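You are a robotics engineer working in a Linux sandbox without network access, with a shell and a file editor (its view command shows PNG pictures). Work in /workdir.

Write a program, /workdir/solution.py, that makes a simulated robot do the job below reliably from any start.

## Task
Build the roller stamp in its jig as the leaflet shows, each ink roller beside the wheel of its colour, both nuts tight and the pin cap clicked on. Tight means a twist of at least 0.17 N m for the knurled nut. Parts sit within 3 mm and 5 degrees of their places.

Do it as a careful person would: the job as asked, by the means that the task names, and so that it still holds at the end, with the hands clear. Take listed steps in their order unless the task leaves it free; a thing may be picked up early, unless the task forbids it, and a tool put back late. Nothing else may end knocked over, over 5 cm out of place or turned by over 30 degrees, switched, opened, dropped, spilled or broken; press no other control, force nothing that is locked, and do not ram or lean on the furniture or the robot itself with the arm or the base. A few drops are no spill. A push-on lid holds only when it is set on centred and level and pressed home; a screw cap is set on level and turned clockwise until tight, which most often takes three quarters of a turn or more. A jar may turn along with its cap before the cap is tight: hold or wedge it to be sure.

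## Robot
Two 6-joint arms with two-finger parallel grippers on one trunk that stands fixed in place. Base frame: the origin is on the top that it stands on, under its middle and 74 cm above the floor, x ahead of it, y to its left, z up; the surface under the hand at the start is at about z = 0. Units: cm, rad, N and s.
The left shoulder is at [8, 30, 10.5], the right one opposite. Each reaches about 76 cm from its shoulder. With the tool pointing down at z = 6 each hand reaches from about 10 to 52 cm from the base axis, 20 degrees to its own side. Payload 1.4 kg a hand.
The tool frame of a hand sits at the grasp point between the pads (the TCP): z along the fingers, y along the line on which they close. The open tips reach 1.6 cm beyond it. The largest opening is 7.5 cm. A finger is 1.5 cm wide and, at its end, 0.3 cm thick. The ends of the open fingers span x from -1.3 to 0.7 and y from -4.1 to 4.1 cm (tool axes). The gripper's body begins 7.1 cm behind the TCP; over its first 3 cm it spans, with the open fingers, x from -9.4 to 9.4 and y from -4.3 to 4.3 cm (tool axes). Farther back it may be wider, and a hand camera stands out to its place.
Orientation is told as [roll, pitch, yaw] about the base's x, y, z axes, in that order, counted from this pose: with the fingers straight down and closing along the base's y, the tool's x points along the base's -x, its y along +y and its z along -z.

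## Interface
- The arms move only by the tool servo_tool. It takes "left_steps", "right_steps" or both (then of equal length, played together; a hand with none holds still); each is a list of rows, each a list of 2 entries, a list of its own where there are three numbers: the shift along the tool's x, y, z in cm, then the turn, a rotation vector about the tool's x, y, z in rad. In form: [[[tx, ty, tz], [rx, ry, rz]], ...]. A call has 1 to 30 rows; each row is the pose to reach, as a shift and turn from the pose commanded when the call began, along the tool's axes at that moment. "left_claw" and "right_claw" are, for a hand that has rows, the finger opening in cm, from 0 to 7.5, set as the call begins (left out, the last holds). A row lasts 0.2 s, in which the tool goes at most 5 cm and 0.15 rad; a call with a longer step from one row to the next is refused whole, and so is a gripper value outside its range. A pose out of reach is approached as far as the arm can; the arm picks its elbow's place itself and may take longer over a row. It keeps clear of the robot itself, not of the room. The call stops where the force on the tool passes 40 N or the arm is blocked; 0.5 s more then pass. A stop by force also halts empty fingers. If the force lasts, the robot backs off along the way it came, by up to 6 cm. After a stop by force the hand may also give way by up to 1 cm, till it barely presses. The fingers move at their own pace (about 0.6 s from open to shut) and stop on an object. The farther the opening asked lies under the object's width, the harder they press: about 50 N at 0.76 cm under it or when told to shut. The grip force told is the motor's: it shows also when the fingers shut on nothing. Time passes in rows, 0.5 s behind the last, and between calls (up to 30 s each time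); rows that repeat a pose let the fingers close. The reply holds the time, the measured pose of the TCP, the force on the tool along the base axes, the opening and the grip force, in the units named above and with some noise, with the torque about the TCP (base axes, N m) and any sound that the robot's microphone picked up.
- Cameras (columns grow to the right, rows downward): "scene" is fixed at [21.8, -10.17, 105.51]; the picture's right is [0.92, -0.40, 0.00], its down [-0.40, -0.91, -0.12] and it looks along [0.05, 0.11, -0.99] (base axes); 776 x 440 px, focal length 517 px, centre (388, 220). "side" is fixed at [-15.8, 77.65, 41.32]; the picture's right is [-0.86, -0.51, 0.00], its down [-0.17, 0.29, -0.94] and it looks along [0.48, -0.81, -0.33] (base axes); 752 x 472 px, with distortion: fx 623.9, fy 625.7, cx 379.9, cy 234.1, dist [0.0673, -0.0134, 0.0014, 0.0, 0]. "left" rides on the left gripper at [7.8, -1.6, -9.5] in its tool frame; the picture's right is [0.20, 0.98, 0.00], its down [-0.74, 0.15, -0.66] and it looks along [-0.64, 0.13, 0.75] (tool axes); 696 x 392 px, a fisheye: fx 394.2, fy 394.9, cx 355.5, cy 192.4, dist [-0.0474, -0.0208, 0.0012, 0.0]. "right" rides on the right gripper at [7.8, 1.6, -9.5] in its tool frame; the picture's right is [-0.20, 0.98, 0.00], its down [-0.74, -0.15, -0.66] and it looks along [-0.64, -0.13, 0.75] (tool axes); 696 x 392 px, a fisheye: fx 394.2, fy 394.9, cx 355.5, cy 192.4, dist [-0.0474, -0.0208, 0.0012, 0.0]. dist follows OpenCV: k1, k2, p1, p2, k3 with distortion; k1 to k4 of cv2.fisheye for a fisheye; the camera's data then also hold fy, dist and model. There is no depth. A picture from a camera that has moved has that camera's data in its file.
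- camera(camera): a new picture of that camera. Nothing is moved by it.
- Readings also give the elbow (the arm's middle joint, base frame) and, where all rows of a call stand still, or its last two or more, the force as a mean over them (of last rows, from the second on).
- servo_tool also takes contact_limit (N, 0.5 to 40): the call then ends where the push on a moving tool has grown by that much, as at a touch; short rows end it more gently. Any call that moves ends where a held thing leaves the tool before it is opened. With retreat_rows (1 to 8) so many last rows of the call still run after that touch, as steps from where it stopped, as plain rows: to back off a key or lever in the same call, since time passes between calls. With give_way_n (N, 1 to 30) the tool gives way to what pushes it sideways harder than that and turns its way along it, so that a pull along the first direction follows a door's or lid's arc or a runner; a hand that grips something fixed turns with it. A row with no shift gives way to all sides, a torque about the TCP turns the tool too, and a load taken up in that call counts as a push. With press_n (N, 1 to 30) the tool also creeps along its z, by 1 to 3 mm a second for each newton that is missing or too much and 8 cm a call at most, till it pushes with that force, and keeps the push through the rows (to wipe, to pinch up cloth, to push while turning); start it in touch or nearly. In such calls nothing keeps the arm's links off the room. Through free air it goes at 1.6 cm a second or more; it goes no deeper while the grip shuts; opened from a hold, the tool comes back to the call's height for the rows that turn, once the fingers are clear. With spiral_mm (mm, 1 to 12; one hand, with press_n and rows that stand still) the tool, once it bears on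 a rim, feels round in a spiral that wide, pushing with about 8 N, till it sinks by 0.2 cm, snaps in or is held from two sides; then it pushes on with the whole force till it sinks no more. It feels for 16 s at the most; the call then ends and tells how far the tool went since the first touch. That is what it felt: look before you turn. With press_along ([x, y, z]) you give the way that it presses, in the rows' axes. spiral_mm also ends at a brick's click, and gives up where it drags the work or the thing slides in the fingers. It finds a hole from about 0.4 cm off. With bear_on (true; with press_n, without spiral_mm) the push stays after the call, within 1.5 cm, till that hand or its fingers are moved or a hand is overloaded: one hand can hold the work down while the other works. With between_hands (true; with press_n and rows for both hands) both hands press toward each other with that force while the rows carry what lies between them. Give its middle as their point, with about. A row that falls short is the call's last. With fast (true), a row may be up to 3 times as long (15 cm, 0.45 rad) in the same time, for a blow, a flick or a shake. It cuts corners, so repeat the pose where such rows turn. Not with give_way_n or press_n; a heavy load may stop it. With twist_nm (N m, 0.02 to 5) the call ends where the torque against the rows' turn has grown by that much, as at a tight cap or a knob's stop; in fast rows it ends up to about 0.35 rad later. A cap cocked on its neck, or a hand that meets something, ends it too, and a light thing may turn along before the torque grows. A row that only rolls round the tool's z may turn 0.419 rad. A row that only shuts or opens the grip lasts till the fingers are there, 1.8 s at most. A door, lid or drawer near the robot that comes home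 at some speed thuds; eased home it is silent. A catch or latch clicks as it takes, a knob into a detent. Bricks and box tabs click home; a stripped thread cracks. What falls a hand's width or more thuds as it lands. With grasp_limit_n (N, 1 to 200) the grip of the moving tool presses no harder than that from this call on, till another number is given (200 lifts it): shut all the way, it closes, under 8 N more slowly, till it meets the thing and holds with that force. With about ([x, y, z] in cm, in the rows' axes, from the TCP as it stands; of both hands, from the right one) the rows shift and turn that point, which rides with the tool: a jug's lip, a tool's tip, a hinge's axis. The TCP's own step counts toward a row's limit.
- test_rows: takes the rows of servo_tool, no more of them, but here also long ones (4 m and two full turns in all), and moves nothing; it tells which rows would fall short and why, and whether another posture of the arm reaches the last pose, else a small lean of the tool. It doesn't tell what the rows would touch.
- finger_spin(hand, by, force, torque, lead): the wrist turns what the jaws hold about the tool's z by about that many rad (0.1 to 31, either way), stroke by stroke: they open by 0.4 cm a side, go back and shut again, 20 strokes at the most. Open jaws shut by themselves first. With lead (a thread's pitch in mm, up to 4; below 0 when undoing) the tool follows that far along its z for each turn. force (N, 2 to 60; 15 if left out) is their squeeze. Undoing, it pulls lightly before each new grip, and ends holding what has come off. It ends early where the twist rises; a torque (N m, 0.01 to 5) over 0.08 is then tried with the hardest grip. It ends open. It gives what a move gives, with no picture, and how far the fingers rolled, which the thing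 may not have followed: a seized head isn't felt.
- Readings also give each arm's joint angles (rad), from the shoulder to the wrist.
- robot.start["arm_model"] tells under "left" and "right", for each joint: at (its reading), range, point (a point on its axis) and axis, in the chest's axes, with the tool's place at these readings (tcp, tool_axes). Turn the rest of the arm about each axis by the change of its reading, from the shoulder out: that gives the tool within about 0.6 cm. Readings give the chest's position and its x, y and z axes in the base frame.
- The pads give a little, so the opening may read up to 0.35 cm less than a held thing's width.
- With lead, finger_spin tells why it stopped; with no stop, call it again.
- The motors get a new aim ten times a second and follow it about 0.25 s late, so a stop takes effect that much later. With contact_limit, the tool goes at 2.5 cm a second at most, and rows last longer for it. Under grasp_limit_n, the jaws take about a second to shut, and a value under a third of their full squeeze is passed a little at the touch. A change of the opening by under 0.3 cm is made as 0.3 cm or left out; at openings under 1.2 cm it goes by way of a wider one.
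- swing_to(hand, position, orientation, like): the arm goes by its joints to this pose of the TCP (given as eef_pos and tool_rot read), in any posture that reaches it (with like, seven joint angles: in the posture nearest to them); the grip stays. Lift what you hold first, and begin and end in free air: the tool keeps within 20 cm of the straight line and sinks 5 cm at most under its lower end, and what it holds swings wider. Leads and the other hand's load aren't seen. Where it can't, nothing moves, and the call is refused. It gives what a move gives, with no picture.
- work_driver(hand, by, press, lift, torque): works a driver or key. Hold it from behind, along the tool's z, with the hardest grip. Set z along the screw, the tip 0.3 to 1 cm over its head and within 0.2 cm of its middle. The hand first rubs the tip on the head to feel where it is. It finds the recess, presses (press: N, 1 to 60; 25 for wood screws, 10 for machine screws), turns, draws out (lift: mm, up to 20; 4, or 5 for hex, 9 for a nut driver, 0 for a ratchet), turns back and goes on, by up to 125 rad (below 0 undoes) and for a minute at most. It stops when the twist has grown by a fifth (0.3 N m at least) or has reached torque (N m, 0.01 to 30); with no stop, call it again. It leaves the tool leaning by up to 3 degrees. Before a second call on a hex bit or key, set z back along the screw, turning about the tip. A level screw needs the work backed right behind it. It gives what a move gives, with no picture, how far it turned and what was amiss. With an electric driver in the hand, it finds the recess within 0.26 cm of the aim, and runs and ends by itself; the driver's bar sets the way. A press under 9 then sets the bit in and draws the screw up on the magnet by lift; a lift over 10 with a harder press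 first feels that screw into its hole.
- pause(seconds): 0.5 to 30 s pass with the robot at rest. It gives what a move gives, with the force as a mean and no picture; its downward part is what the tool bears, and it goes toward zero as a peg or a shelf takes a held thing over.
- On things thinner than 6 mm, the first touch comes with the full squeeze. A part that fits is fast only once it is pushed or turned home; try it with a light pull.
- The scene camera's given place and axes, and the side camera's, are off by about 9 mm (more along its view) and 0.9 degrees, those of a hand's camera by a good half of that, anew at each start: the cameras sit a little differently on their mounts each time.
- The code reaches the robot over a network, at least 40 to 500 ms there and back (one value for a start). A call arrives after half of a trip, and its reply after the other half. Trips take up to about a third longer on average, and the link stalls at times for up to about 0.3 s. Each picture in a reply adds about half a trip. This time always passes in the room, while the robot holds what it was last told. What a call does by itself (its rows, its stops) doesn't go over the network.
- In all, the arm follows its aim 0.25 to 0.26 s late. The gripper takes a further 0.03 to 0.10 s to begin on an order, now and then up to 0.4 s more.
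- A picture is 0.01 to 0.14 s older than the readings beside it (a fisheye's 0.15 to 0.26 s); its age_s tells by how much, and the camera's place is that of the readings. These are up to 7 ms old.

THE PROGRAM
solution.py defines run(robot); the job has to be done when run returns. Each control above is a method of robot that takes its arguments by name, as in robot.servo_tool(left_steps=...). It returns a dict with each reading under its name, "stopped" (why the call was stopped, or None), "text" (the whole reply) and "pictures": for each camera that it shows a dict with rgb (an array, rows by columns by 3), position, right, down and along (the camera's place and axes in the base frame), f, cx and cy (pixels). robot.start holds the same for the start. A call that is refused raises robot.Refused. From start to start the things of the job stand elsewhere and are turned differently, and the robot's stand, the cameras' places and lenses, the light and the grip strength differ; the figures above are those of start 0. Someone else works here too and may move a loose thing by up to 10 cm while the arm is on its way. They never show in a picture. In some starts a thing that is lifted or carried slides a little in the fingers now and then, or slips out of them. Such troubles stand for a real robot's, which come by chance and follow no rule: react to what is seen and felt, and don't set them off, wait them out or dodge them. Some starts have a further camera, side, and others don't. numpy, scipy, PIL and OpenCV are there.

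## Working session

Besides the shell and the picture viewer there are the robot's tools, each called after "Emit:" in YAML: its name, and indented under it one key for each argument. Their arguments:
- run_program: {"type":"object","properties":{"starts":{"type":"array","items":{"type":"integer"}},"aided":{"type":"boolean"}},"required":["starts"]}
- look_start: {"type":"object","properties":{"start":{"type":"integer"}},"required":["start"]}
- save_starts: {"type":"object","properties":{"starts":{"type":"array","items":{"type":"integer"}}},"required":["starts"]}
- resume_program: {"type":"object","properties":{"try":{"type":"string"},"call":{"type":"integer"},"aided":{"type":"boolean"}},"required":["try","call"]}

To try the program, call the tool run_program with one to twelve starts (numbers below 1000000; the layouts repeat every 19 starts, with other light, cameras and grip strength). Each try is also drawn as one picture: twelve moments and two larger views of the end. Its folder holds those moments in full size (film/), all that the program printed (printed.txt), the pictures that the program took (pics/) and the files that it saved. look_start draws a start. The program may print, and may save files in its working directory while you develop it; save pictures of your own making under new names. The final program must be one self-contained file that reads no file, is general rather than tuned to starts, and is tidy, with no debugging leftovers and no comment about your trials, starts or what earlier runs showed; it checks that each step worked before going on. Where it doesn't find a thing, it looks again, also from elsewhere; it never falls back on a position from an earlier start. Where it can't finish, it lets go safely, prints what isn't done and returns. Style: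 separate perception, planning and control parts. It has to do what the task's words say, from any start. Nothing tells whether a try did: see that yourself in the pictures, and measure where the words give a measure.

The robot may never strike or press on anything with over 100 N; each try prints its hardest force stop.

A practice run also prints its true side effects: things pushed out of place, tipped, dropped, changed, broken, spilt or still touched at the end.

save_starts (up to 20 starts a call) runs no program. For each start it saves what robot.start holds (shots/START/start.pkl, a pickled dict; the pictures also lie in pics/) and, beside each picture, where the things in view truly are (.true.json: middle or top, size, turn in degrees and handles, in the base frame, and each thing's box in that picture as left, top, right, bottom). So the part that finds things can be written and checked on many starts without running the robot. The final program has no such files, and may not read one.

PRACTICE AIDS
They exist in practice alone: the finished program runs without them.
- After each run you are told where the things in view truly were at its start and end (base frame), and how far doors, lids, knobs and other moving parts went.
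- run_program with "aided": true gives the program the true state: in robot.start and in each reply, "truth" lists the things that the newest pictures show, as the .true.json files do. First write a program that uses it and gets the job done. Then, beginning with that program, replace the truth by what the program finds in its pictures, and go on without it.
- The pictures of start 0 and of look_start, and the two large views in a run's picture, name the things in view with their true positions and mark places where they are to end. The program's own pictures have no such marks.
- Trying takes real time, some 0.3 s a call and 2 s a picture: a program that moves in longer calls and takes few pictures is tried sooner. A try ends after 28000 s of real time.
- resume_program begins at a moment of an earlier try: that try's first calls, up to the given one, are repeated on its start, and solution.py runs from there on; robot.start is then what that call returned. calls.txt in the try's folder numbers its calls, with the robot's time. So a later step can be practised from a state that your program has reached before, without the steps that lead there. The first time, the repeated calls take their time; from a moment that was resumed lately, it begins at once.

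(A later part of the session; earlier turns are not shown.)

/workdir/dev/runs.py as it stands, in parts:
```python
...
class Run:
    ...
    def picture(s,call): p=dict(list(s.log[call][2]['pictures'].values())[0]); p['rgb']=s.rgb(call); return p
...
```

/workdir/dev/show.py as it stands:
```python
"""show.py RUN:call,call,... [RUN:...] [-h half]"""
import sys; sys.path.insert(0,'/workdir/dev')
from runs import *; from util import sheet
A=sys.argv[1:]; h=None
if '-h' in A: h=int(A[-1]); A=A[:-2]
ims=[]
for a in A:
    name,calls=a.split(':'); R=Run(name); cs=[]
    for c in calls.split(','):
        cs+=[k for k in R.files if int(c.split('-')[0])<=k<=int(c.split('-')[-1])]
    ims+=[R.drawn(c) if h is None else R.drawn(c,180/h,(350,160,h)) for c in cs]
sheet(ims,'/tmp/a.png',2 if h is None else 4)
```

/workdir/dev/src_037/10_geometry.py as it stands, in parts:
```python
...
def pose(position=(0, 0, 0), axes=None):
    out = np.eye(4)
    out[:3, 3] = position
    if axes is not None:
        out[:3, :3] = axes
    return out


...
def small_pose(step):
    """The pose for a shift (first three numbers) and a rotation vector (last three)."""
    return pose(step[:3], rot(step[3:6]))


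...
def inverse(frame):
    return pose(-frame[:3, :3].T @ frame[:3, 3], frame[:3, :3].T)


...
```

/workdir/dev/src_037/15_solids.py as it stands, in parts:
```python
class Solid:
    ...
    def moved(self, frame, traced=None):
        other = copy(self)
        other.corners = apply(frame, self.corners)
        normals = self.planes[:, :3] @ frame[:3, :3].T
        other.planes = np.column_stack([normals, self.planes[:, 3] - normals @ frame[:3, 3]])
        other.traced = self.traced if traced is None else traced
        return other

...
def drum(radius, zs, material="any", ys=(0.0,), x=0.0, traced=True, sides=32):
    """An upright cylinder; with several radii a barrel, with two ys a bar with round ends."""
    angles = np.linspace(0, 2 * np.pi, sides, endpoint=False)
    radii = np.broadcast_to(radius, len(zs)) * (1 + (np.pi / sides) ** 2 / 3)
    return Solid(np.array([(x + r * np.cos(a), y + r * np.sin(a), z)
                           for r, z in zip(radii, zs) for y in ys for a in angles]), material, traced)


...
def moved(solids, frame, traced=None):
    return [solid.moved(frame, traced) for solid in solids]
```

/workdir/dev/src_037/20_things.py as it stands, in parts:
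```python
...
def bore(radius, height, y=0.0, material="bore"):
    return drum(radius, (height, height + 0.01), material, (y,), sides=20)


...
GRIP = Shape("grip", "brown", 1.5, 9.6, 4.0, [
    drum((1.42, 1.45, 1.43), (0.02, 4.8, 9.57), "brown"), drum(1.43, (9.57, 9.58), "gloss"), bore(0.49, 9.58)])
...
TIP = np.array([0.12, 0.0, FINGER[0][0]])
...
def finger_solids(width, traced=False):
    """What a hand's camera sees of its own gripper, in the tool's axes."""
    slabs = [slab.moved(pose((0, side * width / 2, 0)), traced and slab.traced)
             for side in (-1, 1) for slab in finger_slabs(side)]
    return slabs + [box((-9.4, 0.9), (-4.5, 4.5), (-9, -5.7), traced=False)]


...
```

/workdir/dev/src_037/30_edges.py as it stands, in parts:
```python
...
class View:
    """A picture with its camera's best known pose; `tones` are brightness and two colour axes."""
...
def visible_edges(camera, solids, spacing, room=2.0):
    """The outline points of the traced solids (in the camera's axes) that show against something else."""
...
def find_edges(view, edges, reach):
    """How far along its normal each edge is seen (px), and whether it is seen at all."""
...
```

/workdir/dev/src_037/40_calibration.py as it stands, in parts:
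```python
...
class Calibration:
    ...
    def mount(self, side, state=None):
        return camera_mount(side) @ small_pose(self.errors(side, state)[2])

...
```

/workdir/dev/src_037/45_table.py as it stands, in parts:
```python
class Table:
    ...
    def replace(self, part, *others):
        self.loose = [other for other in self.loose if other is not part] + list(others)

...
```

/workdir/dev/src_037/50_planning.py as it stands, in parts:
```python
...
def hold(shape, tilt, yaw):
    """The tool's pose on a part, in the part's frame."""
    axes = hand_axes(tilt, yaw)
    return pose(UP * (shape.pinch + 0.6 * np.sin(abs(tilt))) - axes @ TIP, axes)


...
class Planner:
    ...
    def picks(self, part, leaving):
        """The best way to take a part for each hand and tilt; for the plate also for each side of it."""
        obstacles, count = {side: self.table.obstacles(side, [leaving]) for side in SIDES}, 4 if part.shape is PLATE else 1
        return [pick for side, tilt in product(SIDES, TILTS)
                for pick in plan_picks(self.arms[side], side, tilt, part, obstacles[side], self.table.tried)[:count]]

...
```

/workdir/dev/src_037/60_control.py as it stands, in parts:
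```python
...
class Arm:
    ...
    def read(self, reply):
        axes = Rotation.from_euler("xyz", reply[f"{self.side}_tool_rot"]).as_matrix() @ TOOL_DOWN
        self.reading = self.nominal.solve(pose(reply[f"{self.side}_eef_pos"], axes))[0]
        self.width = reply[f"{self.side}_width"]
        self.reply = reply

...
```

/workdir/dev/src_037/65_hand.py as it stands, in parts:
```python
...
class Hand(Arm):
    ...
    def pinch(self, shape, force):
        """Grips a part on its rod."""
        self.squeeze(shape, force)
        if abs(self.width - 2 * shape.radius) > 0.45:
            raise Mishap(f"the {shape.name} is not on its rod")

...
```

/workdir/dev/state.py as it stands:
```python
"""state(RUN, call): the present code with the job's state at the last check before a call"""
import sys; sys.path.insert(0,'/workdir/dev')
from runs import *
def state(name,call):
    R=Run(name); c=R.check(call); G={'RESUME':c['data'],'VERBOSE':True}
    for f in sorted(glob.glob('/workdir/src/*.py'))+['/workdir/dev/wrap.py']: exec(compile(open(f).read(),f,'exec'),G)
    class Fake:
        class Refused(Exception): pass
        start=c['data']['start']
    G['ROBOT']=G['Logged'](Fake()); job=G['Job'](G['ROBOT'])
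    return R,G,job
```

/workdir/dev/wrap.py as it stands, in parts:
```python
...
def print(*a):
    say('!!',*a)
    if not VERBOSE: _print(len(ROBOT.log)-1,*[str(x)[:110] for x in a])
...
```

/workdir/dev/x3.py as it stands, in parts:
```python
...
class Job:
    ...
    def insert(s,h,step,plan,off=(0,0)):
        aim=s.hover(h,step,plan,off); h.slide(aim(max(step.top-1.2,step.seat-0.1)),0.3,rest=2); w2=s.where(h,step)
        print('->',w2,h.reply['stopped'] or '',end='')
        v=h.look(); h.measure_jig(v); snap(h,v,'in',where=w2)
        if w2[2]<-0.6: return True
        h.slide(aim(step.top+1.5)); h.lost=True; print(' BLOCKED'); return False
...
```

View /tmp/a.png

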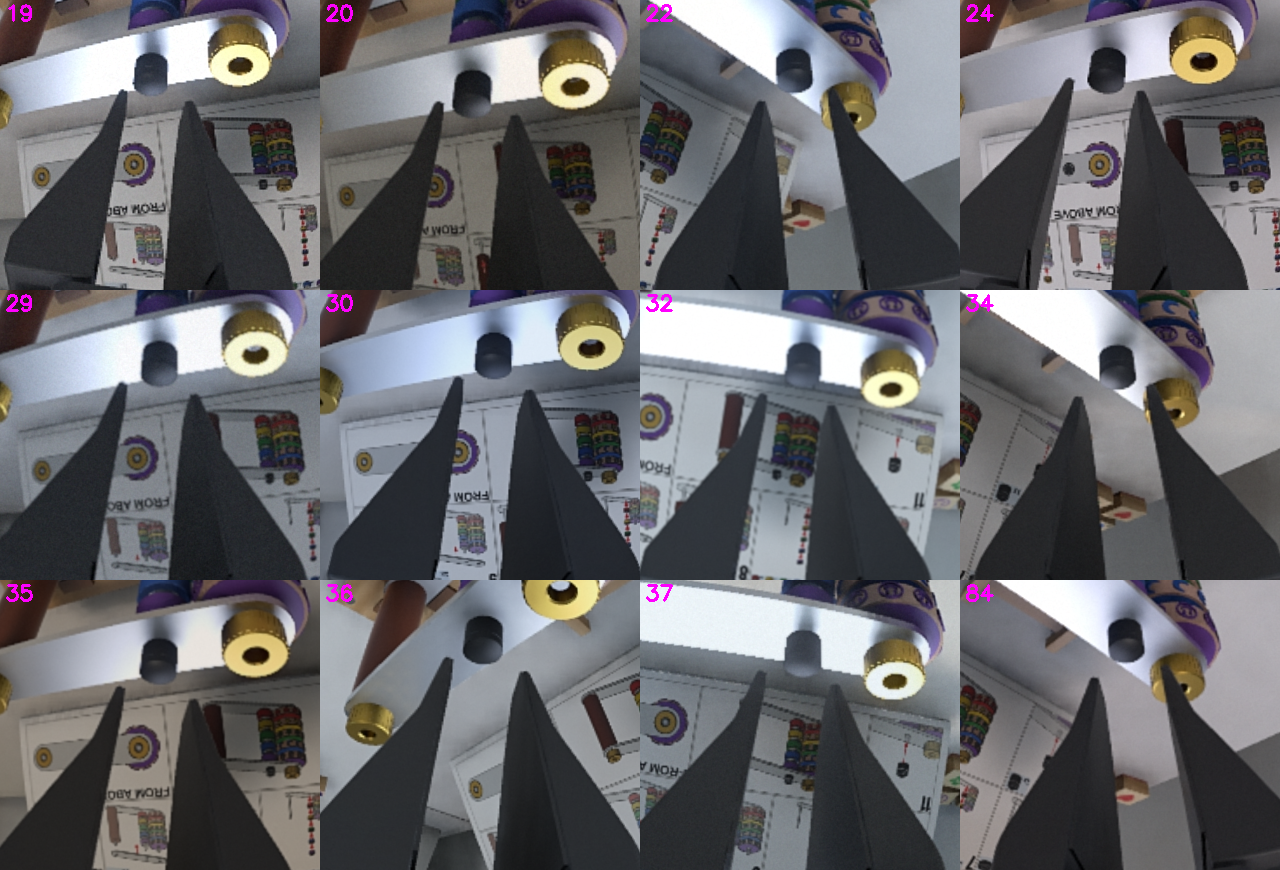

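```bash
cd /workdir; for d in runs/037_*; do echo "${d#runs/037_} "; awk '/nudge/{n[c]=$4; w[c]=$6; k[c++]=$1} /height/{ if(c>0){s=c-14; if(s<0)s=0; printf "   "; for(i=s;i<c;i++) printf "%s%s ", (i>0 && k[i]-k[i-1]>1)?"| ":"", substr(n[i],2+(substr(n[i],1,1)=="-")); printf " w%s h%s call %s\n", w[c-1],$4,$1}; c=0 }' $d/lines.txt; done
```

```text
start19 
   .18 .19 .23 .26 | .22 .23 .23 .27 .23 | .19 .08 .01 .16 .30  w2.26 h0.18 call 704
   .04 .01 .03 .01 .05 .03 | .00 .01 .01 .01 .02 .09 .17 .29  w2.35 h0.01 call 913
start20 
   .00 .03 .00 .02 .02 .04 | .16 .18 .20 .22 .16 | .21 .24 .48  w2.29 h0.26 call 679
   .03 .00 .01 .06 .02 .04 .01 .00 | .04 .04 .00 .03 .10 .29  w2.26 h0.04 call 878
start22 
   .03 .01 .01 .02 .03 .01 .01 | .00 .13 .10 .16 .20 .20 | .28  w2.31 h0.25 call 682
   .00 .05 .01 .02 .05 .07 .06 .06 .04 .05 .10 | .04 .23 .28  w2.24 h-0.01 call 902
start24 
   .07 .03 .04 .06 .13 .18 .20 .23 .14 | .04 .11 .21 .21 .29  w2.26 h0.18 call 873
   .02 .00 .00 .00 .04 .00 .01 .03 .00 .04 .06 .03 .14 .27  w2.23 h0.01 call 1087
start29 
   .01 .01 .02 .02 .02 | .07 .14 .17 .22 .21 .25 | .22 .24 .35  w2.28 h0.17 call 712
   .08 .01 .00 .04 .03 .06 .01 | .08 .12 .06 .08 .24 .26 .34  w2.26 h0.04 call 935
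start30 
   .00 .00 .07 .13 .15 .20 .12 .12 | .05 .09 .21 .19 | .21 .28  w2.35 h0.12 call 788
   .08 .08 .04 .00 .01 .01 .01 .03 | .00 .01 .02 .18 .24 .30  w2.32 h0.08 call 973
start32 
   .00 .01 .01 .01 .04 .12 .16 .17 .17 .23 | .24 .22 .25 .47  w2.27 h0.04 call 823
   .01 .02 .01 .04 .11 .21 .15 .14 .07 .00 | .10 .23 .26 .32  w2.27 h-0.04 call 1099
start34 
   .03 .02 .01 .00 .04 .03 | .02 .06 .10 .21 .19 .22 .20 .42  w2.33 h0.16 call 649
   .02 .02 .01 | .03 .02 .04 .03 .04 .03 .04 .11 .15 .22 .28  w2.35 h-0.05 call 875
start35 
   .04 .02 .02 .00 .01 .11 .09 .18 .19 .22 .20 .22 | .23 .41  w2.27 h0.14 call 849
   .01 .01 .04 .02 .07 .02 .07 .02 .14 .20 .10 .16 .16 | .27  w2.34 h0.00 call 1105
start36 
   .01 .05 .01 .01 .12 .09 .15 .18 .19 | .23 .21 .22 .21 .43  w2.29 h0.17 call 841
   .01 .01 .02 .02 .03 .02 .08 .01 .02 .10 .16 .19 .24 .29  w2.27 h-0.06 call 1048
start37 
   .02 .02 | .00 .01 .03 .00 .01 .01 .04 .11 .24 .22 .22 .27  w2.26 h0.15 call 735
   .00 .02 .01 .02 .01 .02 .03 .05 .01 .02 .02 .02 .20 .31  w2.38 h0.27 call 933
start84 
   .02 .00 | .01 .02 .05 .02 .03 .02 .09 .15 .24 .23 .22 .28  w2.26 h0.18 call 690
   .02 .02 .04 .03 .02 .03 .01 .02 .02 .05 .14 .21 .21 .28  w2.26 h0.02 call 933
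```

```bash
cd /workdir; head -c 2500 dev/r7.py; echo; echo ....; for r in $(ls runs | grep -E "^0(0[5-9]|1[0-5])"); do echo -n "$r:$(wc -c < runs/$r/printed.txt) "; done; grep -l "truth" runs/*/solution.py | tr '\n' ' '
```

```text
KP=np.array([60,60,60,40,10,10.])
def run(robot):
    job=Job(robot); h=job.hands['right']; h.read(robot.start); step=leaflet_steps()[18]
    aim=lambda z:job.cal.jig@flat_pose(0,step.y,1.2217,z)@inverse(h.held)
    h.slide(aim(step.seat),0.3,rest=2); print(state(job,h,step)); base=h.command.copy(); q=h.joints
    slope=jacobian(lambda x:(h.kinematics.forward(x)@h.held)[:3,3]/100,q)
    for f in (4,8,12,16,20,25,30,35):
        c=base-slope[2]*f/KP; h.send([*np.linspace(h.command,c,4)[1:],c,c]); print(f,state(job,h,step),h.joints-q,[k for k in h.reply if not k.startswith(('left','right','chest'))]); v=h.look(); snap(h,v,'cap')
        if h.reply['stopped']: break
    h.send(np.linspace(h.command,base,8)[1:]); print(state(job,h,step),h.joints-q)
    h.grip(2.4); v=h.look(); snap(h,v,'cap'); h.shape=None
    h.slide(shifted(h.tool,UP*3)); v=h.look(); snap(h,v,'cap')

....
005_start15:0 005_start4:0 006_start15:2940 007_start15:0 007_start4:0 008_start15:1867 009_start15:4551 010_start0:4757 010_start1:1156 010_start15:4037 010_start2:1334 011_start15:3467 012_start15:1069 013_start15:1602 014_start15:1617 015_start0:23 015_start18:23 
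```

```bash
cd /workdir; awk '$1>=505 && $1<=660' runs/037_start24/lines.txt | grep -v "near\|jig " | cut -c1-110 | head -90
```

```text
 505   937     hover [ 0.22 -0.07  0.35] beside (0.13, 0, 0) release 0.64
 506   939     slide thread err [ 0.03 -0.08  1.05] z 14.30
 510   943     load 0.69/72 x2 0 
 510   943     held shift [-0.01 -0.01 -0.01] turn [-0. -0.  0.] w 2.33
 512   946     hover [-0.07 -0.01  0.46] beside (-0.13, 0, 0) release 0.64
 513   948     slide thread err [-0.03  0.2  -0.14] z 13.11
 514   950     slide mount err [-0.07  0.09 -0.08] z 11.86
 516   952     slide mount err [ 0.19  0.08 -0.04] z 13.30
 518   954     presence 0.49
 518   954 == 15 mounting the grip
 521   961 take grip right tilt 0.45 yaw 0.00 [ 54.51 -26.38] score 0.91 cost 2.08
 524   968     part 0.68/196 x2 1 
 527   972     part 0.80/201 x2 0 
 530   979     slide take err [-0.06 -0.01 -0.14] z 5.60
 534   984     slide take err [-0.01  0.02 -0.26] z 8.48
 535   984     load 0.69/282 x2 11 
 535   984     held shift [ 0.41 -0.   -0.29] turn [-0.    0.01  0.  ] w 2.76
 538   990     load 0.78/163 x2 0 
 538   990     held shift [ 0.02  0.   -0.01] turn [-0. -0.  0.] w 2.76
 544   998     hover [ 0.05 -0.07  0.39] beside (0, 0, 0) release 0.00
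 545  1001     slide thread err [-0.08  0.01  1.2 ] z 17.69
 549  1005     load 0.84/167 x2 0 
 549  1005     held shift [ 0.01  0.   -0.01] turn [ 0. -0. -0.] w 2.76
 555  1012     hover [-0.03  0.02  0.37] beside (0, 0, 0) release 0.00
 556  1015     slide thread err [-0.12 -0.04  1.13] z 17.61
 560  1018     load 0.85/170 x2 0 
 560  1018     held shift [ 0.  0. -0.] turn [ 0.  0. -0.] w 2.76
 566  1026     hover [0.01 0.   0.17] beside (0.13, 0, 0) release 0.00
 567  1028     slide thread err [-0.16 -0.02  1.19] z 17.67
 571  1032     load 0.82/168 x2 0 
 571  1032     held shift [ 0.01  0.   -0.  ] turn [-0.  0.  0.] w 2.76
 577  1040     hover [-0.08  0.15  0.44] beside (-0.13, 0, 0) release 0.00
 578  1043     slide thread err [-0.1  -0.11  1.12] z 17.60
 582  1046     load 0.82/161 x2 0 
 582  1046     held shift [-0. -0.  0.] turn [ 0.  0. -0.] w 2.76
 586  1052     hover [0.02 0.14 0.51] beside (0, 0.13, 0.012) release 0.00
 587  1054     slide thread err [-0.07 -0.1   1.14] z 17.63
 591  1058     load 0.81/162 x2 0 
 591  1058     held shift [ 0.  0. -0.] turn [-0. -0.  0.] w 2.76
 595  1064     hover [-0.06 -0.15  0.34] beside (0, -0.13, -0.012) release 0.00
 596  1066     slide thread err [-0.15 -0.02  1.15] z 17.63
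 597  1067 !! mounting the grip: the grip does not go onto its rod
 597  1067 set_down [ 54.7  -26.63]
 600  1075     slide set_down err [0.1  0.17 0.09] z 5.47
 604  1083 == 15 mounting the grip
 607  1089     presence -0.66
 610  1096 take grip right tilt 0.60 yaw 1.05 [ 54.99 -26.46] score 0.91 cost 2.88
 613  1103     part 0.86/109 x2 1 
 616  1106     part 0.84/117 x2 2 
 619  1113     slide take err [ 0.1   0.05 -0.13] z 5.58
 623  1120     slide take err [ 0.21  0.1  -0.14] z 8.57
 624  1120     load 0.42/179 x2 2 LOW
 624  1120     load 0.53/173 x2 1 LOW
 624  1120     load 0.80/224 x2 8 
 624  1120     load 0.80/225 x2 2 
 624  1120     load 0.79/224 x2 4 
 624  1120     load 0.75/203 x2 13 
 624  1120     load 0.56/170 x2 1 LOW
 624  1120     held shift [ 1.33 -0.04  1.72] turn [-0.   -0.02  0.  ] w 2.78
 624  1120 !! mounting the grip: the grip has slid to the fingers' edge
 624  1120 set_down [ 55.12 -26.58]
 627  1126     slide set_down err [-0.02  0.04  0.42] z 7.71
 631  1134 == 15 mounting the grip
 632  1134 take grip right tilt 0.60 yaw -0.87 [ 55.28 -26.12] score 0.91 cost 3.28
 635  1141     part 0.88/166 x2 1 
 638  1144     part 0.69/198 x2 2 
 641  1151     slide take err [0.12 0.   0.05] z 5.76
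 645  1158     slide take err [-0.04  0.11 -0.15] z 8.56
 646  1158     load 0.81/251 x2 5 
 646  1158     held shift [ 0.38 -0.03 -0.07] turn [ 0.    0.02 -0.  ] w 2.83
 649  1165     load 0.78/137 x2 0 
 649  1165     held shift [ 0.01 -0.01 -0.  ] turn [-0.  0. -0.] w 2.83
 651  1168     hover [-0.02 -0.02  0.35] beside (0, 0, 0) release 0.00
 652  1170     slide thread err [-0.13 -0.03  0.29] z 17.08
 653  1174     slide mount err [-0.15  0.15  0.09] z 7.43
 655  1177     slide mount err [0.25 0.2  0.27] z 9.20
 657  1180     presence 0.57
 657  1180 == 16 mounting the side plate
 660  1186 take side plate left tilt 0.20 yaw -1.57 [43.47  6.98] score 1.00 cost 1.36
```

```bash
cd /workdir; python dev/show.py 037_start24:538,582,624,649; for d in runs/037_*; do echo -n "${d#runs/037_} "; awk '/ == /{name=substr($6,1,1) substr($7,1,1)} /slide thread/{n[name]++; if(!(name in o)){o[name]=++k; l[k]=name}} END{for(i=1;i<=k;i++) printf "%s:%d ",l[i],n[l[i]]}' <(sed 's/== [0-9]* /== x /' $d/lines.txt | awk '{print}' | sed 's/mounting the/m/') ; echo; done
```

```text
start19 rw:1 s:4 yw:1 gw:1 bw:1 pw:1 rr:1 yr:1 gr:1 br:1 pr:1 g:1 sp:1 n:2 pc:1 
start20 rw:1 s:4 yw:1 gw:1 bw:1 pw:2 rr:1 yr:1 gr:1 br:1 pr:1 g:1 sp:1 n:2 pc:2 
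start22 rw:1 s:4 yw:1 gw:1 bw:1 pw:1 rr:1 yr:1 gr:1 br:1 pr:1 g:1 sp:1 n:2 pc:2 
start24 rw:1 s:7 yw:2 gw:1 bw:1 pw:1 rr:1 yr:1 gr:1 br:1 pr:4 g:7 sp:1 n:2 pc:4 
start29 rw:1 s:4 yw:1 gw:1 bw:1 pw:1 rr:1 yr:1 gr:1 br:1 pr:1 g:1 sp:1 n:2 pc:1 
start30 rw:1 s:5 yw:1 gw:1 bw:1 pw:1 rr:1 yr:1 gr:1 br:1 pr:1 g:2 sp:1 n:2 pc:1 
start32 rw:1 s:4 yw:1 gw:1 bw:1 pw:1 rr:1 yr:1 gr:1 br:1 pr:1 g:1 sp:2 n:2 pc:1 
start34 rw:1 s:4 yw:1 gw:1 bw:1 pw:1 rr:1 yr:1 gr:1 br:1 pr:1 g:1 sp:1 n:2 pc:1 
start35 rw:1 s:4 yw:1 gw:1 bw:1 pw:1 rr:1 yr:1 gr:2 br:1 pr:1 g:1 sp:1 n:2 pc:1 
start36 rw:1 s:5 yw:1 gw:1 bw:1 pw:1 rr:2 yr:1 gr:1 br:1 pr:1 g:7 sp:1 n:2 pc:1 
start37 rw:1 s:4 yw:1 gw:1 bw:1 pw:1 rr:1 yr:1 gr:1 br:1 pr:1 g:1 sp:1 n:2 pc:1 
start84 rw:1 s:4 yw:1 gw:1 bw:1 pw:1 rr:1 yr:1 gr:1 br:1 pr:1 g:1 sp:3 n:2 pc:2 
```

View /tmp/a.png

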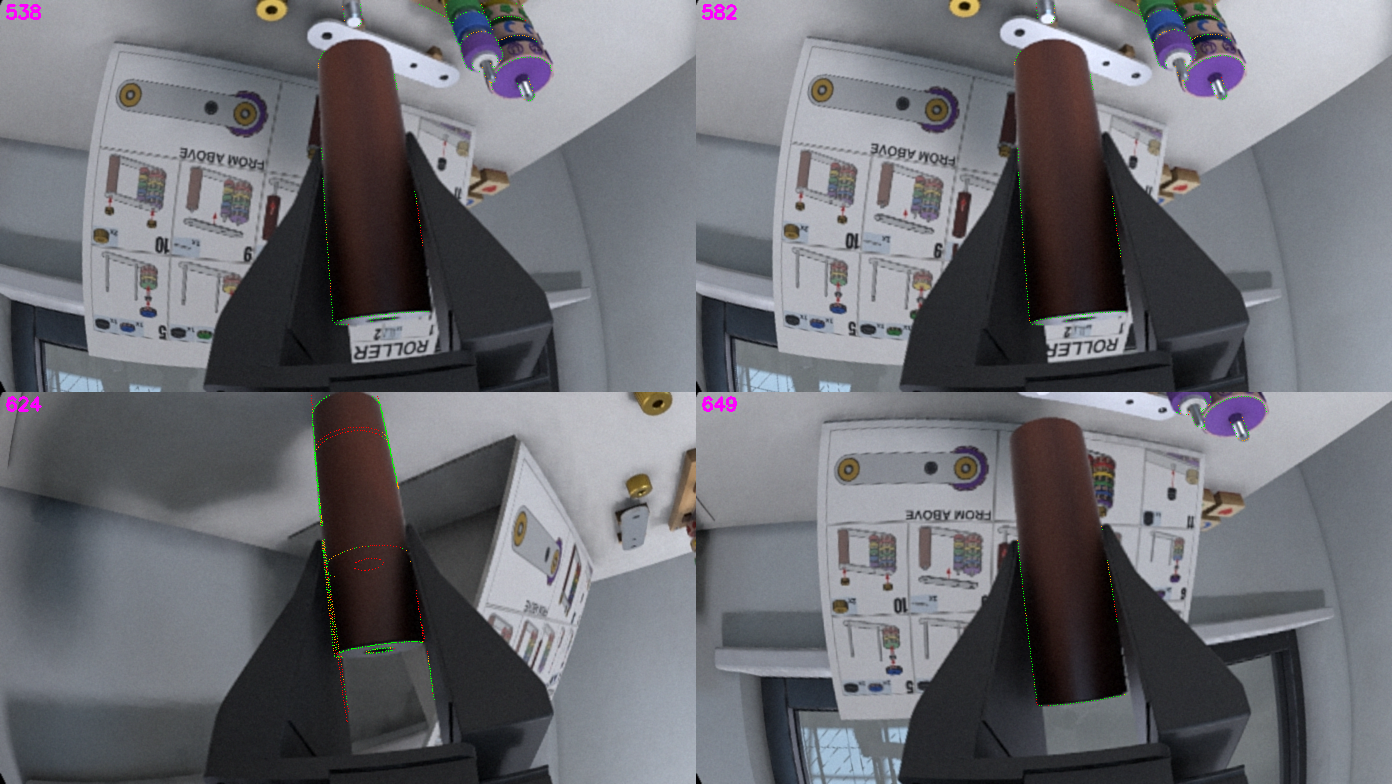

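```bash
cd /workdir; for d in runs/037_* runs/034_* runs/028_*; do awk -v d=${d#runs/} '/take grip/{if(on)print ""; on=1; printf "%s %s t%s ",d,$5,$7; n=0} on&&/held shift/&&n<2{sub(/.*held shift /,""); sub(/turn.*w/,"w"); printf "%s ",$0; n++} on&&/slide thread/{sub(/.*err /,""); sub(/ z.*/,""); gsub(/[][]/,""); printf "%s ",$3} /== 16/{if(on)print ""; on=0}' $d/lines.txt; done | sed 's/  */ /g'
```

```text
037_start19 right t0.32 [ 0.42 0.01 -0.23] w 2.76 [ 0.01 0. -0.01] w 2.76 0.09 
037_start20 right t0.32 [ 0.01 -0. -0.09] w 2.81 [-0.01 0.01 0.02] w 2.81 0.09 
037_start22 right t0.32 [ 0.16 -0.02 -0.09] w 2.82 [-0. 0. -0.] w 2.82 0.06 
037_start24 right t0.45 [ 0.41 -0. -0.29] w 2.76 [ 0.02 0. -0.01] w 2.76 1.2 1.13 1.19 1.12 1.14 1.15 
037_start24 right t0.60 [ 1.33 -0.04 1.72] w 2.78 
037_start24 right t0.60 [ 0.38 -0.03 -0.07] w 2.83 [ 0.01 -0.01 -0. ] w 2.83 0.29 
037_start29 right t0.32 [ 0. 0.01 -0.04] w 2.83 [0.03 0. 0.01] w 2.83 -0.03 
037_start30 right t0.45 [ 0.09 -0.01 -0.08] w 2.81 [-0.01 0. -0.02] w 2.81 1.16 0.52 
037_start32 left t0.20 [ 0.12 -0.03 -0.11] w 2.83 [0. 0.01 0.01] w 2.83 -0.03 
037_start34 right t0.32 [ 0.19 0.01 -0.16] w 2.85 [-0.02 0.01 0. ] w 2.85 0.05 
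037_start35 right t0.32 [ 0.1 0.01 -0.18] w 2.82 [ 0.01 0.02 -0.01] w 2.82 -0.15 
037_start36 right t0.60 [ 0.3 -0.04 -0.24] w 2.81 [ 0.05 -0.01 -0.1 ] w 2.81 1.25 1.24 1.24 1.2 1.2 1.24 
037_start36 right t-0.45 [-0.13 0.03 -0.03] w 2.79 [-0.02 -0. 0.01] w 2.79 -0.14 
037_start37 left t0.60 
037_start37 left t-0.60 [-0.02 -0. 0.01] w 2.81 [-0.05 0. -0.02] w 2.81 -0.02 
037_start84 right t0.20 [ 0.11 -0.01 -0.19] w 2.85 [ 0.02 0.01 -0.05] w 2.85 0.09 
034_start14 right t0.32 [ 0.21 0.01 -0.2 ] w 2.83 [0. 0.01 0.01] w 2.83 0.04 
034_start17 right t0.60 
034_start17 right t-0.25 [ 0.24 0. -0.01] w 2.84 [ 0.05 0. -0.11] w 2.84 0.08 
028_start0 right t0.45 [ 0.34 0.01 -0.07] w 2.86 [ 0.07 0.01 -0.19] w 2.86 -0.01 
028_start1 right t0.32 
028_start1 right t0.32 [ 0.21 0.01 -0.05] w 2.76 [-0. 0.01 0.02] w 2.76 0.11 
028_start11 right t0.45 [ 0.13 0.04 -0.24] w 2.79 [-0. 0. -0.02] w 2.79 0.12 
028_start12 right t0.32 
028_start12 right t0.45 [ 0.19 0.02 -0.15] w 2.81 [ 0.01 0.01 -0. ] w 2.81 0.02 
028_start13 left t0.20 [ 0.07 -0.02 -0.04] w 2.81 [0.02 0.02 0. ] w 2.81 -0.05 
028_start2 right t0.32 [ 0.27 0. -0.14] w 2.81 [-0.01 0.02 -0.01] w 2.81 0.04 
028_start4 right t0.32 
028_start4 left t0.45 
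028_start4 right t0.32 [ 0.21 0.01 -0.11] w 2.85 [0. 0. 0.03] w 2.85 0.02 
028_start5 right t0.45 [ 0.23 0.03 -0.2 ] w 2.78 [-0.01 -0.01 -0.03] w 2.78 -0.02 
028_start6 right t0.32 
028_start6 right t0.32 [ 0.07 0.06 -0.08] w 2.77 [ 0. 0. -0.01] w 2.77 0.1 
028_start7 right t0.32 [ 0.35 0.01 -0.21] w 2.84 [ 0.01 0.02 -0.01] w 2.84 1.27 1.19 1.19 0.07 
028_start9 right t0.32 [ 0.1 -0.01 -0.14] w 2.81 [-0.01 0.01 0.01] w 2.81 0.02 
```

```bash
cd /workdir; cat src/30_edges.py | sed -n 60,179p
```

```text
Edges = namedtuple("Edges", "points pixels normals contrast owner")


def contrast_filter(inside, outside):
    """Weights on the tones that give 1 for the step between two materials; zeros if it is unsure."""
    pair = MATERIALS[inside], MATERIALS[outside]
    step = np.subtract(pair[1].tones, pair[0].tones)
    weights = step / sum(np.square([side.light_spread, side.hue_spread, side.hue_spread]) for side in pair)
    return weights / (weights @ step) if weights @ step > 2.0 else np.zeros(3)


def visible_edges(camera, solids, spacing, room=2.0):
    """The outline points of the traced solids (in the camera's axes) that show against something else."""
    outlines = [(k, *solid.outline(spacing / camera.focal[0])) for k, solid in enumerate(solids) if solid.traced]
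    owner = np.concatenate([np.full(len(points), k) for k, points, _ in outlines])
    points, outward = (np.concatenate([outline[i] for outline in outlines]) for i in (1, 2))
    pixels = camera.project(points)
    keep = camera.shows(pixels, 3.0) & (points[:, 2] > 0.5)
    owner, points, outward, pixels = owner[keep], points[keep], outward[keep], pixels[keep]
    along = unit(camera.project(points + 0.01 * np.cross(unit(points), outward)) - pixels)
    normals = along[:, ::-1] * [1, -1]
    normals *= np.sign(np.sum(normals * (camera.project(points + 0.01 * outward) - pixels), 1))[:, None]
    probes = pixels + normals * np.array([-room, -0.4, 0.4, room])[:, None, None]
    hit, depth = (a.reshape(4, -1) for a in nearest_solid(solids, camera.rays(probes.reshape(-1, 2))))
    seen = np.array([solid.material for solid in solids] + ["table"])[hit]
    keep = (hit[1] == owner) & (seen[0] == seen[1]) & (seen[2] == seen[3]) & (seen[1] != seen[2])
    keep &= (depth[2] > np.linalg.norm(points, axis=1) - 0.25) & (seen[2] != "any")
    pairs = list(zip(seen[1][keep], seen[2][keep]))
    filters = {pair: contrast_filter(*pair) for pair in set(pairs)}
    contrast = np.array([filters[pair] for pair in pairs]).reshape(-1, 3)
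    return Edges(points[keep], pixels[keep], normals[keep], contrast, owner[keep])


def find_edges(view, edges, reach):
    """How far along its normal each edge is seen (px), and whether it is seen at all."""
    offsets = np.arange(-np.ceil(reach) - 3, np.ceil(reach) + 3.1, 0.5)
    grid = edges.pixels[:, None] + edges.normals[:, None] * offsets[:, None]
    beside = edges.normals[:, None, ::-1] * [1, -1]
    tones = sum(sample(view.tones, grid + k * beside) for k in (-1, 0, 1)) / 3
    colours = sum(sample(view.linear, grid + k * beside) for k in (-1, 0, 1)) / 3
    slope = 6 * ndimage.gaussian_filter1d(tones, 1.6, axis=1, order=1)
    strength = np.where(edges.contrast.any(1)[:, None], np.einsum("nsc,nc->ns", slope, edges.contrast),
                        np.linalg.norm(slope, axis=2) / 0.4)
    peaks = (strength >= np.roll(strength, 1, 1)) & (strength >= np.roll(strength, -1, 1)) & (np.abs(offsets) <= reach)
    score = np.where(peaks, np.minimum(strength, 1.2) * np.exp(-0.5 * (offsets / reach) ** 2), 0.0)
    best, rows = np.clip(score.argmax(1), 5, len(offsets) - 6), np.arange(len(score))[:, None]
    window = best[:, None] + np.arange(-4, 5)
    profile = colours[rows, window]
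    across = profile[:, -3:].mean(1) - profile[:, :3].mean(1)
    rise = np.maximum(np.einsum("nsc,nc->ns", np.diff(profile, axis=1), across), 0.0) ** 2 + 1e-6
    found = np.sum(rise * (offsets[window][:, :-1] + 0.25), 1) / rise.sum(1)
    return found, (score.max(1) > 0.2) & view.camera.shows(edges.pixels + edges.normals * found[:, None], 2.0)


def search_edges(view, trace, size):
    """The x, of `size` standard normal numbers, that lays an outline best on the picture's edges.

    trace(x) gives the normals of the outline near x, and its pixels as a function of x.
    """
    random = np.random.default_rng(0)
    swarm, best = 1.2 * random.normal(size=(min(6000, 30 * 4 ** size), size)), np.zeros(size)
    for reach in (7, 4, 2):
        normals, pixels_at = trace(best)
        if len(normals) < 8:
            break
        keep = np.unique(np.linspace(0, len(normals) - 1, 220).astype(int))
        slope = jacobian(pixels_at, best)[keep]
        origin = pixels_at(best)[keep] - slope @ best + 1.5
        slant = np.round(np.arctan2(*normals[keep].T[::-1]) * 8 / np.pi).astype(int) % 8
        stiffness = np.eye(size) + np.einsum("nki,nkj->ij", slope, slope) / len(keep) / reach ** 2
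        for scatter in (0.7, 0.4, 0.2):
            pixels = origin + (swarm @ slope.reshape(-1, size).T).reshape(len(swarm), -1, 2)
            column, row = np.moveaxis(np.clip(pixels, 0, view.camera.size + 1).astype(int), -1, 0)
            scores = 100 * view.slants_within(reach)[slant, row, column].mean(1) - np.sum(swarm ** 2, 1) / 2
            leaders = swarm[np.argsort(-scores)[:len(swarm) // 40 + 10]]
            steps = random.normal(size=(min(len(swarm), 1500), size)) @ np.linalg.inv(np.linalg.cholesky(stiffness))
            best, swarm = leaders[0], np.vstack([leaders, leaders[random.integers(len(leaders), size=len(steps))] + scatter * steps])
    return best


Fit = namedtuple("Fit", "x information support count")


def fit_outline(view, bodies, placing, size, fixed=()):
    """Finds the x, of `size` standard normal numbers, for which some bodies match the picture.

    Each body is a list of solids, and placing(x) gives their poses in the camera's axes; `fixed`
    solids are in these axes already. `support` is the matched share of `count` outline points.
    """
    body_of = np.repeat(np.arange(len(bodies)), [len(body) for body in bodies])

    def outline(x, spacing):
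        frames = placing(x)
        solids = [solid for body, frame in zip(bodies, frames) for solid in moved(body, frame)]
        edges = visible_edges(view.camera, solids + list(fixed), spacing)

        def pixels_at(other):
            shifts = (np.array(placing(other)) @ np.linalg.inv(frames))[body_of[edges.owner]]
            return view.camera.project(np.einsum("nij,nj->ni", shifts[:, :3, :3], edges.points) + shifts[:, :3, 3])

        return edges, pixels_at

    def trace(x):
        edges, pixels_at = outline(x, 4.0)
        return edges.normals, pixels_at

    x = search_edges(view, trace, size)
    for reach in (4.0, 2.5, 2.0):
        edges, pixels_at = outline(x, 2.5)
        if len(edges.points) < 8:
            return Fit(x, np.zeros((size, size)), 0.0, 0)
        found, seen = find_edges(view, edges, reach)
        slope, start = np.einsum("nk,nki->ni", edges.normals, jacobian(pixels_at, x)), x
        for scale in np.geomspace(reach, max(0.35, reach / 5), 5):
            miss = slope @ (x - start) - found
            weights = seen / (1 + (miss / scale) ** 2) ** 2 / EDGE_NOISE ** 2
            information = slope.T @ (slope * weights[:, None])
            x = x - np.linalg.solve(information + np.eye(size), slope.T @ (weights * miss) + x)
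    return Fit(x, information, float(np.mean(seen & (np.abs(slope @ (x - start) - found) < 0.9))), len(found))
```

```bash
cd /workdir; cat > dev/test_grip.py <<'E'
import sys,re; sys.path.insert(0,'/workdir/dev')
from state import *
np.set_printoptions(precision=2,suppress=True,linewidth=200)
out=[]
for name in sys.argv[1:]:
    L=open(f'/workdir/runs/{name}/lines.txt').read().split('\n'); picks=[]
    for i,l in enumerate(L):
        m=re.search(r'take grip (\w+) tilt (\S+)',l)
        if m:
            for l2 in L[i+1:i+16]:
                if '!!' in l2: break
                if 'held shift' in l2: picks.append((m.group(1),float(m.group(2)),int(l2.split()[0]),float(l2.split()[-1]))); break
    for side,tilt,call,w in picks:
        R,G,job=state(name,call); globals().update({k:G[k] for k in 'View inverse hold GRIP moved finger_solids drum bore small_pose pose TIP visible_edges find_edges'.split()})
        fit_outline=G['fit_outline']; v=View(R.picture(call)); mount=job.calibration.mount(side); held=inverse(hold(GRIP,tilt,0.0))
        fixed=moved(finger_solids(w),inverse(mount)); pinch=pose((0,0,TIP[2]-0.5)); s='%s %5.2f'%(name[1:].replace('start',''),tilt); row=[]
        for dr in (0,0.03,0.06):
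            S=[drum(np.array((1.42,1.45,1.43))+dr,(0.02,4.8,9.57),'brown'),drum(1.43+dr,(9.57,9.58),'gloss'),bore(0.49,9.58)]
            at=lambda x:pinch@small_pose(x*[0.3,0.04,0.3,0.008,0.03,0.008])@inverse(pinch)@held
            def spy(): return fit_outline(v,[S],lambda x:[inverse(mount)@at(x)],6,fixed)
            f=spy(); H=at(f.x); e=visible_edges(v.camera,moved(S,inverse(mount)@H)+fixed,2.5); d,seen=find_edges(v,e,2.5)
            z=G['apply'](inverse(H)@mount,e.points)[:,2]; ok=seen&(abs(d)<1.5)&(e.owner==0)
            res=[np.median(d[ok&(z>a)&(z<b)]) if (ok&(z>a)&(z<b)).sum()>4 else np.nan for a,b in ((-1,0.1),(0.1,2),(2,4),(4,7),(7,9.4),(9.4,10))]
            row.append([((H-held)@[0,0,4,1])[0],f.support,*res]); s+=' | %5.2f %.2f'%tuple(row[-1][:2])
        print(s,np.array(row[0][2:])); out.append(row)
print(np.nanmedian(out,0))
E
python dev/test_grip.py $(ls runs | grep -E "^037") 2>&1 | grep -v "^ *[0-9]* *0 " | tail -22
```

```text
37_19  0.32 |  0.41 0.67 |  0.36 0.65 |  0.31 0.58 [ 0.07 -0.58 -0.6   0.94  0.3    nan]
37_20  0.32 | -0.11 0.80 | -0.16 0.70 | -0.20 0.64 [ 0.05 -0.25 -0.37  0.09  0.     nan]
37_22  0.32 |  0.05 0.87 | -0.02 0.87 | -0.07 0.72 [ 0.01  0.05 -0.06  0.21  0.54   nan]
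37_24  0.45 |  0.21 0.67 |  0.17 0.62 |  0.12 0.58 [ 0.11 -0.54 -1.31  0.05  0.2    nan]
37_24  0.60 |  0.42 0.44 |  0.15 0.39 |  0.02 0.42 [ 0.12 -0.14 -0.33  0.24  0.29   nan]
37_24  0.60 |  0.30 0.83 |  0.25 0.74 |  0.23 0.62 [ 0.02  0.07 -0.09 -0.08  0.54 -0.02]
37_29  0.32 | -0.06 0.82 | -0.12 0.83 | -0.18 0.75 [-0.07  0.14 -0.03  0.13  0.35   nan]
37_30  0.45 | -0.17 0.62 | -0.23 0.62 | -0.25 0.50 [-0.02  0.17  0.15 -0.61 -0.03   nan]
37_32  0.20 | -0.01 0.88 | -0.11 0.83 | -0.15 0.63 [ 0.01 -0.07 -0.31  0.31  0.09   nan]
37_34  0.32 |  0.06 0.84 | -0.00 0.76 | -0.06 0.70 [ 0.03 -0.31 -0.64  0.23  0.25   nan]
37_35  0.32 |  0.11 0.73 |  0.03 0.66 | -0.04 0.62 [ 0.01 -0.3   0.11 -0.07  0.31   nan]
37_36  0.60 |  0.45 0.68 |  0.39 0.66 |  0.37 0.60 [ 0.02 -0.   -0.34  0.39 -0.21  0.01]
37_36 -0.45 | -0.18 0.74 | -0.30 0.70 | -0.41 0.70 [-0.07 -0.05   nan  0.24  0.09   nan]
37_37 -0.60 |  0.24 0.68 |  0.26 0.71 |  0.17 0.78 [  nan   nan   nan -0.18   nan   nan]
37_84  0.20 |  0.15 0.83 |  0.05 0.82 | -0.07 0.72 [ 0.18 -0.03 -0.59  0.03 -0.02   nan]
[[ 0.11  0.74  0.02 -0.06 -0.33  0.13  0.23 -0.01]
 [ 0.03  0.7   0.04 -0.42 -0.66  0.02  0.01  0.05]
 [-0.06  0.63  0.07 -0.29 -0.46 -0.03 -0.03  0.01]]
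```

```bash
cd /workdir; awk '$1>=255 && $1<=290' runs/037_start36/lines.txt | grep -v "near\|jig " | cut -c1-120 | head -22; awk '$1>=1099 && $1<=1140' runs/037_start32/lines.txt | grep -v "near\|jig " | cut -c1-120 | head -24; awk '$1>=462 && $1<=485' runs/037_start37/lines.txt | grep -v "jig " | cut -c1-120 | head -10; python dev/show.py 037_start36:270 037_start20:679 037_start37:933 037_start32:823
```

```text
 256   585 take spacer left tilt 0.10 yaw -0.52 [34.49  9.91] score 0.88 cost 1.60
 259   597     part 1.00/62 x2 0 
 262   602     part 1.00/71 x2 0 
 265   608     slide take err [ 0.01 -0.1   0.11] z 1.80
 269   615     slide take err [ 0.24 -0.04  0.07] z 4.76
 270   615     load 0.77/65 x2 21 
 270   615     held shift [ 0.65 -0.01  0.15] turn [ 0.   -0.01 -0.  ] w 1.81
 270   615 !! mounting the spacer: the spacer has slid to the fingers' edge
 270   615 set_down [34.35  9.89]
 273   621     slide set_down err [ 0.07 -0.01  0.03] z 1.95
 277   630 == 8 mounting the spacer
 278   630 take spacer right tilt 0.32 yaw -0.17 [34.47  9.98] score 0.88 cost 2.21
 281   642     part 1.00/62 x2 0 
 284   647     part 0.85/67 x2 0 
 287   652     slide take err [0.16 0.07 0.24] z 2.01
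1099  2197     height -0.04
1099  2197 == 21 mounting the pin cap
1102  2203 take pin cap left tilt 0.60 yaw -2.79 [8.11 2.91] score 0.95 cost 3.27
1106  2217     part 1.00/38 x2 0 
1109  2221     part 1.00/38 x2 0 
1113  2227 !! mounting the pin cap: the left hand can't get where it should
1117  2240 == 21 mounting the pin cap
1118  2240 take pin cap left tilt 0.00 yaw -0.70 [8.11 2.91] score 0.95 cost 4.33
1122  2254     part 1.00/47 x2 0 
1124  2257     land take err [0.32 0.4  2.16]
1124  2257 !! mounting the pin cap: the left hand can't get where it should
1127  2268 == 21 mounting the pin cap
1128  2268 take pin cap left tilt -0.45 yaw 0.70 [8.11 2.91] score 0.95 cost 5.78
1132  2281     part 1.00/40 x2 0 
1135  2284     part 1.00/46 x2 0 
1136  2287     slide take err [-0.03  0.03 -0.01] z 1.98
1140  2294     slide take err [ 0.11 -0.    0.17] z 5.15
 463   860     presence 0.34
 463   860 == 15 mounting the grip
 466   865 take grip left tilt 0.60 yaw -0.35 [56.78  6.14] score 0.90 cost 4.11
 469   873     near grip(56.8,5.6)89
 469   873     part 0.85/164 x2 0 
 469   873 !! mounting the grip: there is no room to take the grip
 471   880 == 15 mounting the grip
 472   880 take grip left tilt -0.60 yaw -2.62 [56.78  6.14] score 0.90 cost 7.64
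 476   890     near nut(47.8,22.8)96 nut(46.4,4.3)89 grip(56.4,5.7)89
 476   890     part 0.81/118 x2 1 
```

View /tmp/a.png

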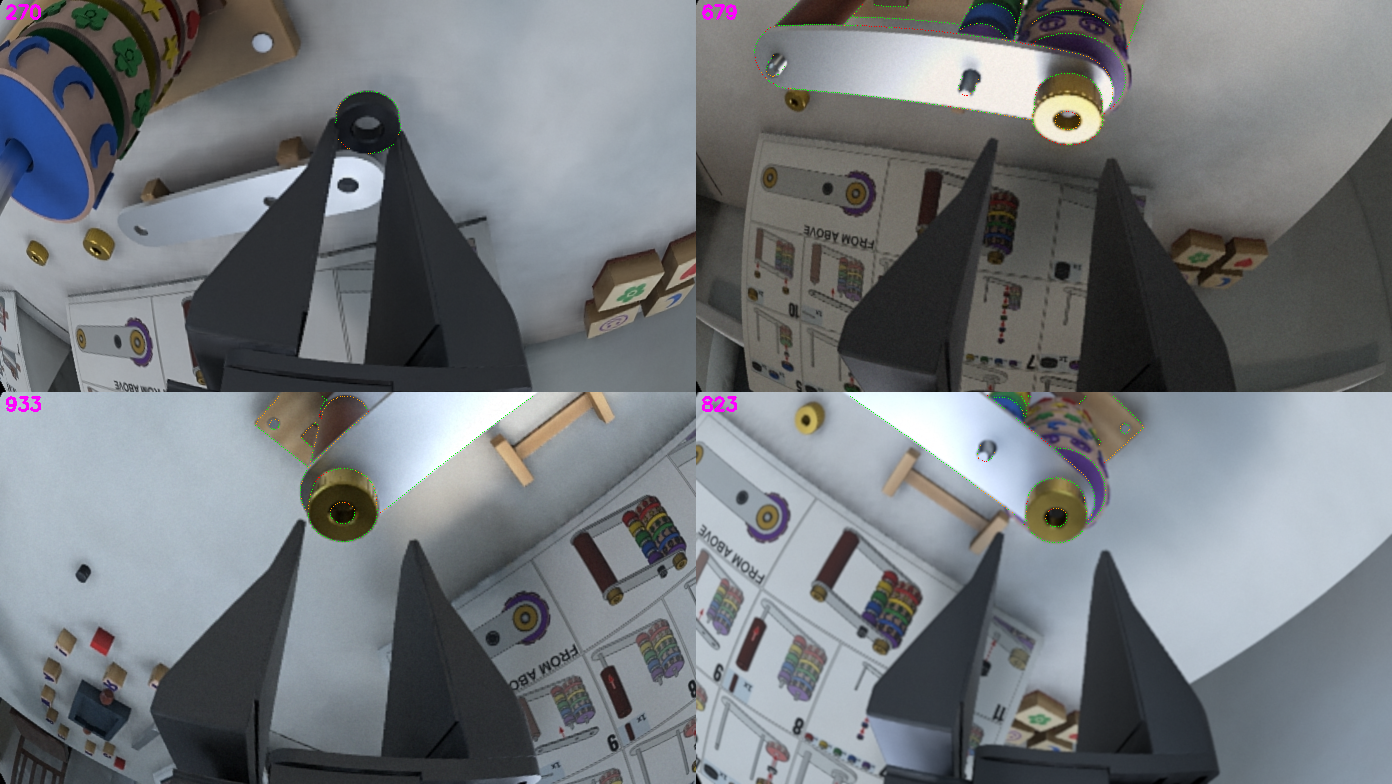

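```bash
cd /workdir; grep -n "height" runs/037_start37/lines.txt; python - <<'E'
import cv2,glob
im=cv2.imread('/workdir/runs/037_start37/film.png'); print(im.shape); print(glob.glob('/workdir/runs/037_start37/film/*'))
import sys; sys.path.insert(0,'/workdir/dev')
from runs import *
R=Run('037_start37'); print([(c,f.split('_')[-1]) for c,f in R.files.items() if c>925])
E
python dev/show.py 037_start37:934-980
```

```text
321: 534   986     height 0.00
340: 564  1042     height 0.71
344: 569  1058     height 0.56
471: 735  1357     height 0.15
489: 765  1406     height 0.62
493: 770  1421     height 0.51
619: 933  1696     height 0.27
638: 962  1743     height 0.17
642: 966  1747     height 0.20
(1000, 1280, 3)
['/workdir/runs/037_start37/film/08_1166s.png', '/workdir/runs/037_start37/film/02_167s.png', '/workdir/runs/037_start37/film/01_79s.png', '/workdir/runs/037_start37/film/05_584s.png', '/workdir/runs/037_start37/film/03_236s.png', '/workdir/runs/037_start37/film/07_926s.png', '/workdir/runs/037_start37/film/04_422s.png', '/workdir/runs/037_start37/film/11_1766s.png', '/workdir/runs/037_start37/film/10_1590s.png', '/workdir/runs/037_start37/film/06_749s.png', '/workdir/runs/037_start37/film/00_0s.png', '/workdir/runs/037_start37/film/09_1361s.png']
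[(933, 'left.png'), (936, 'scene.png'), (940, 'left.png'), (943, 'left.png'), (951, 'left.png'), (954, 'left.png'), (962, 'left.png'), (966, 'left.png')]
```

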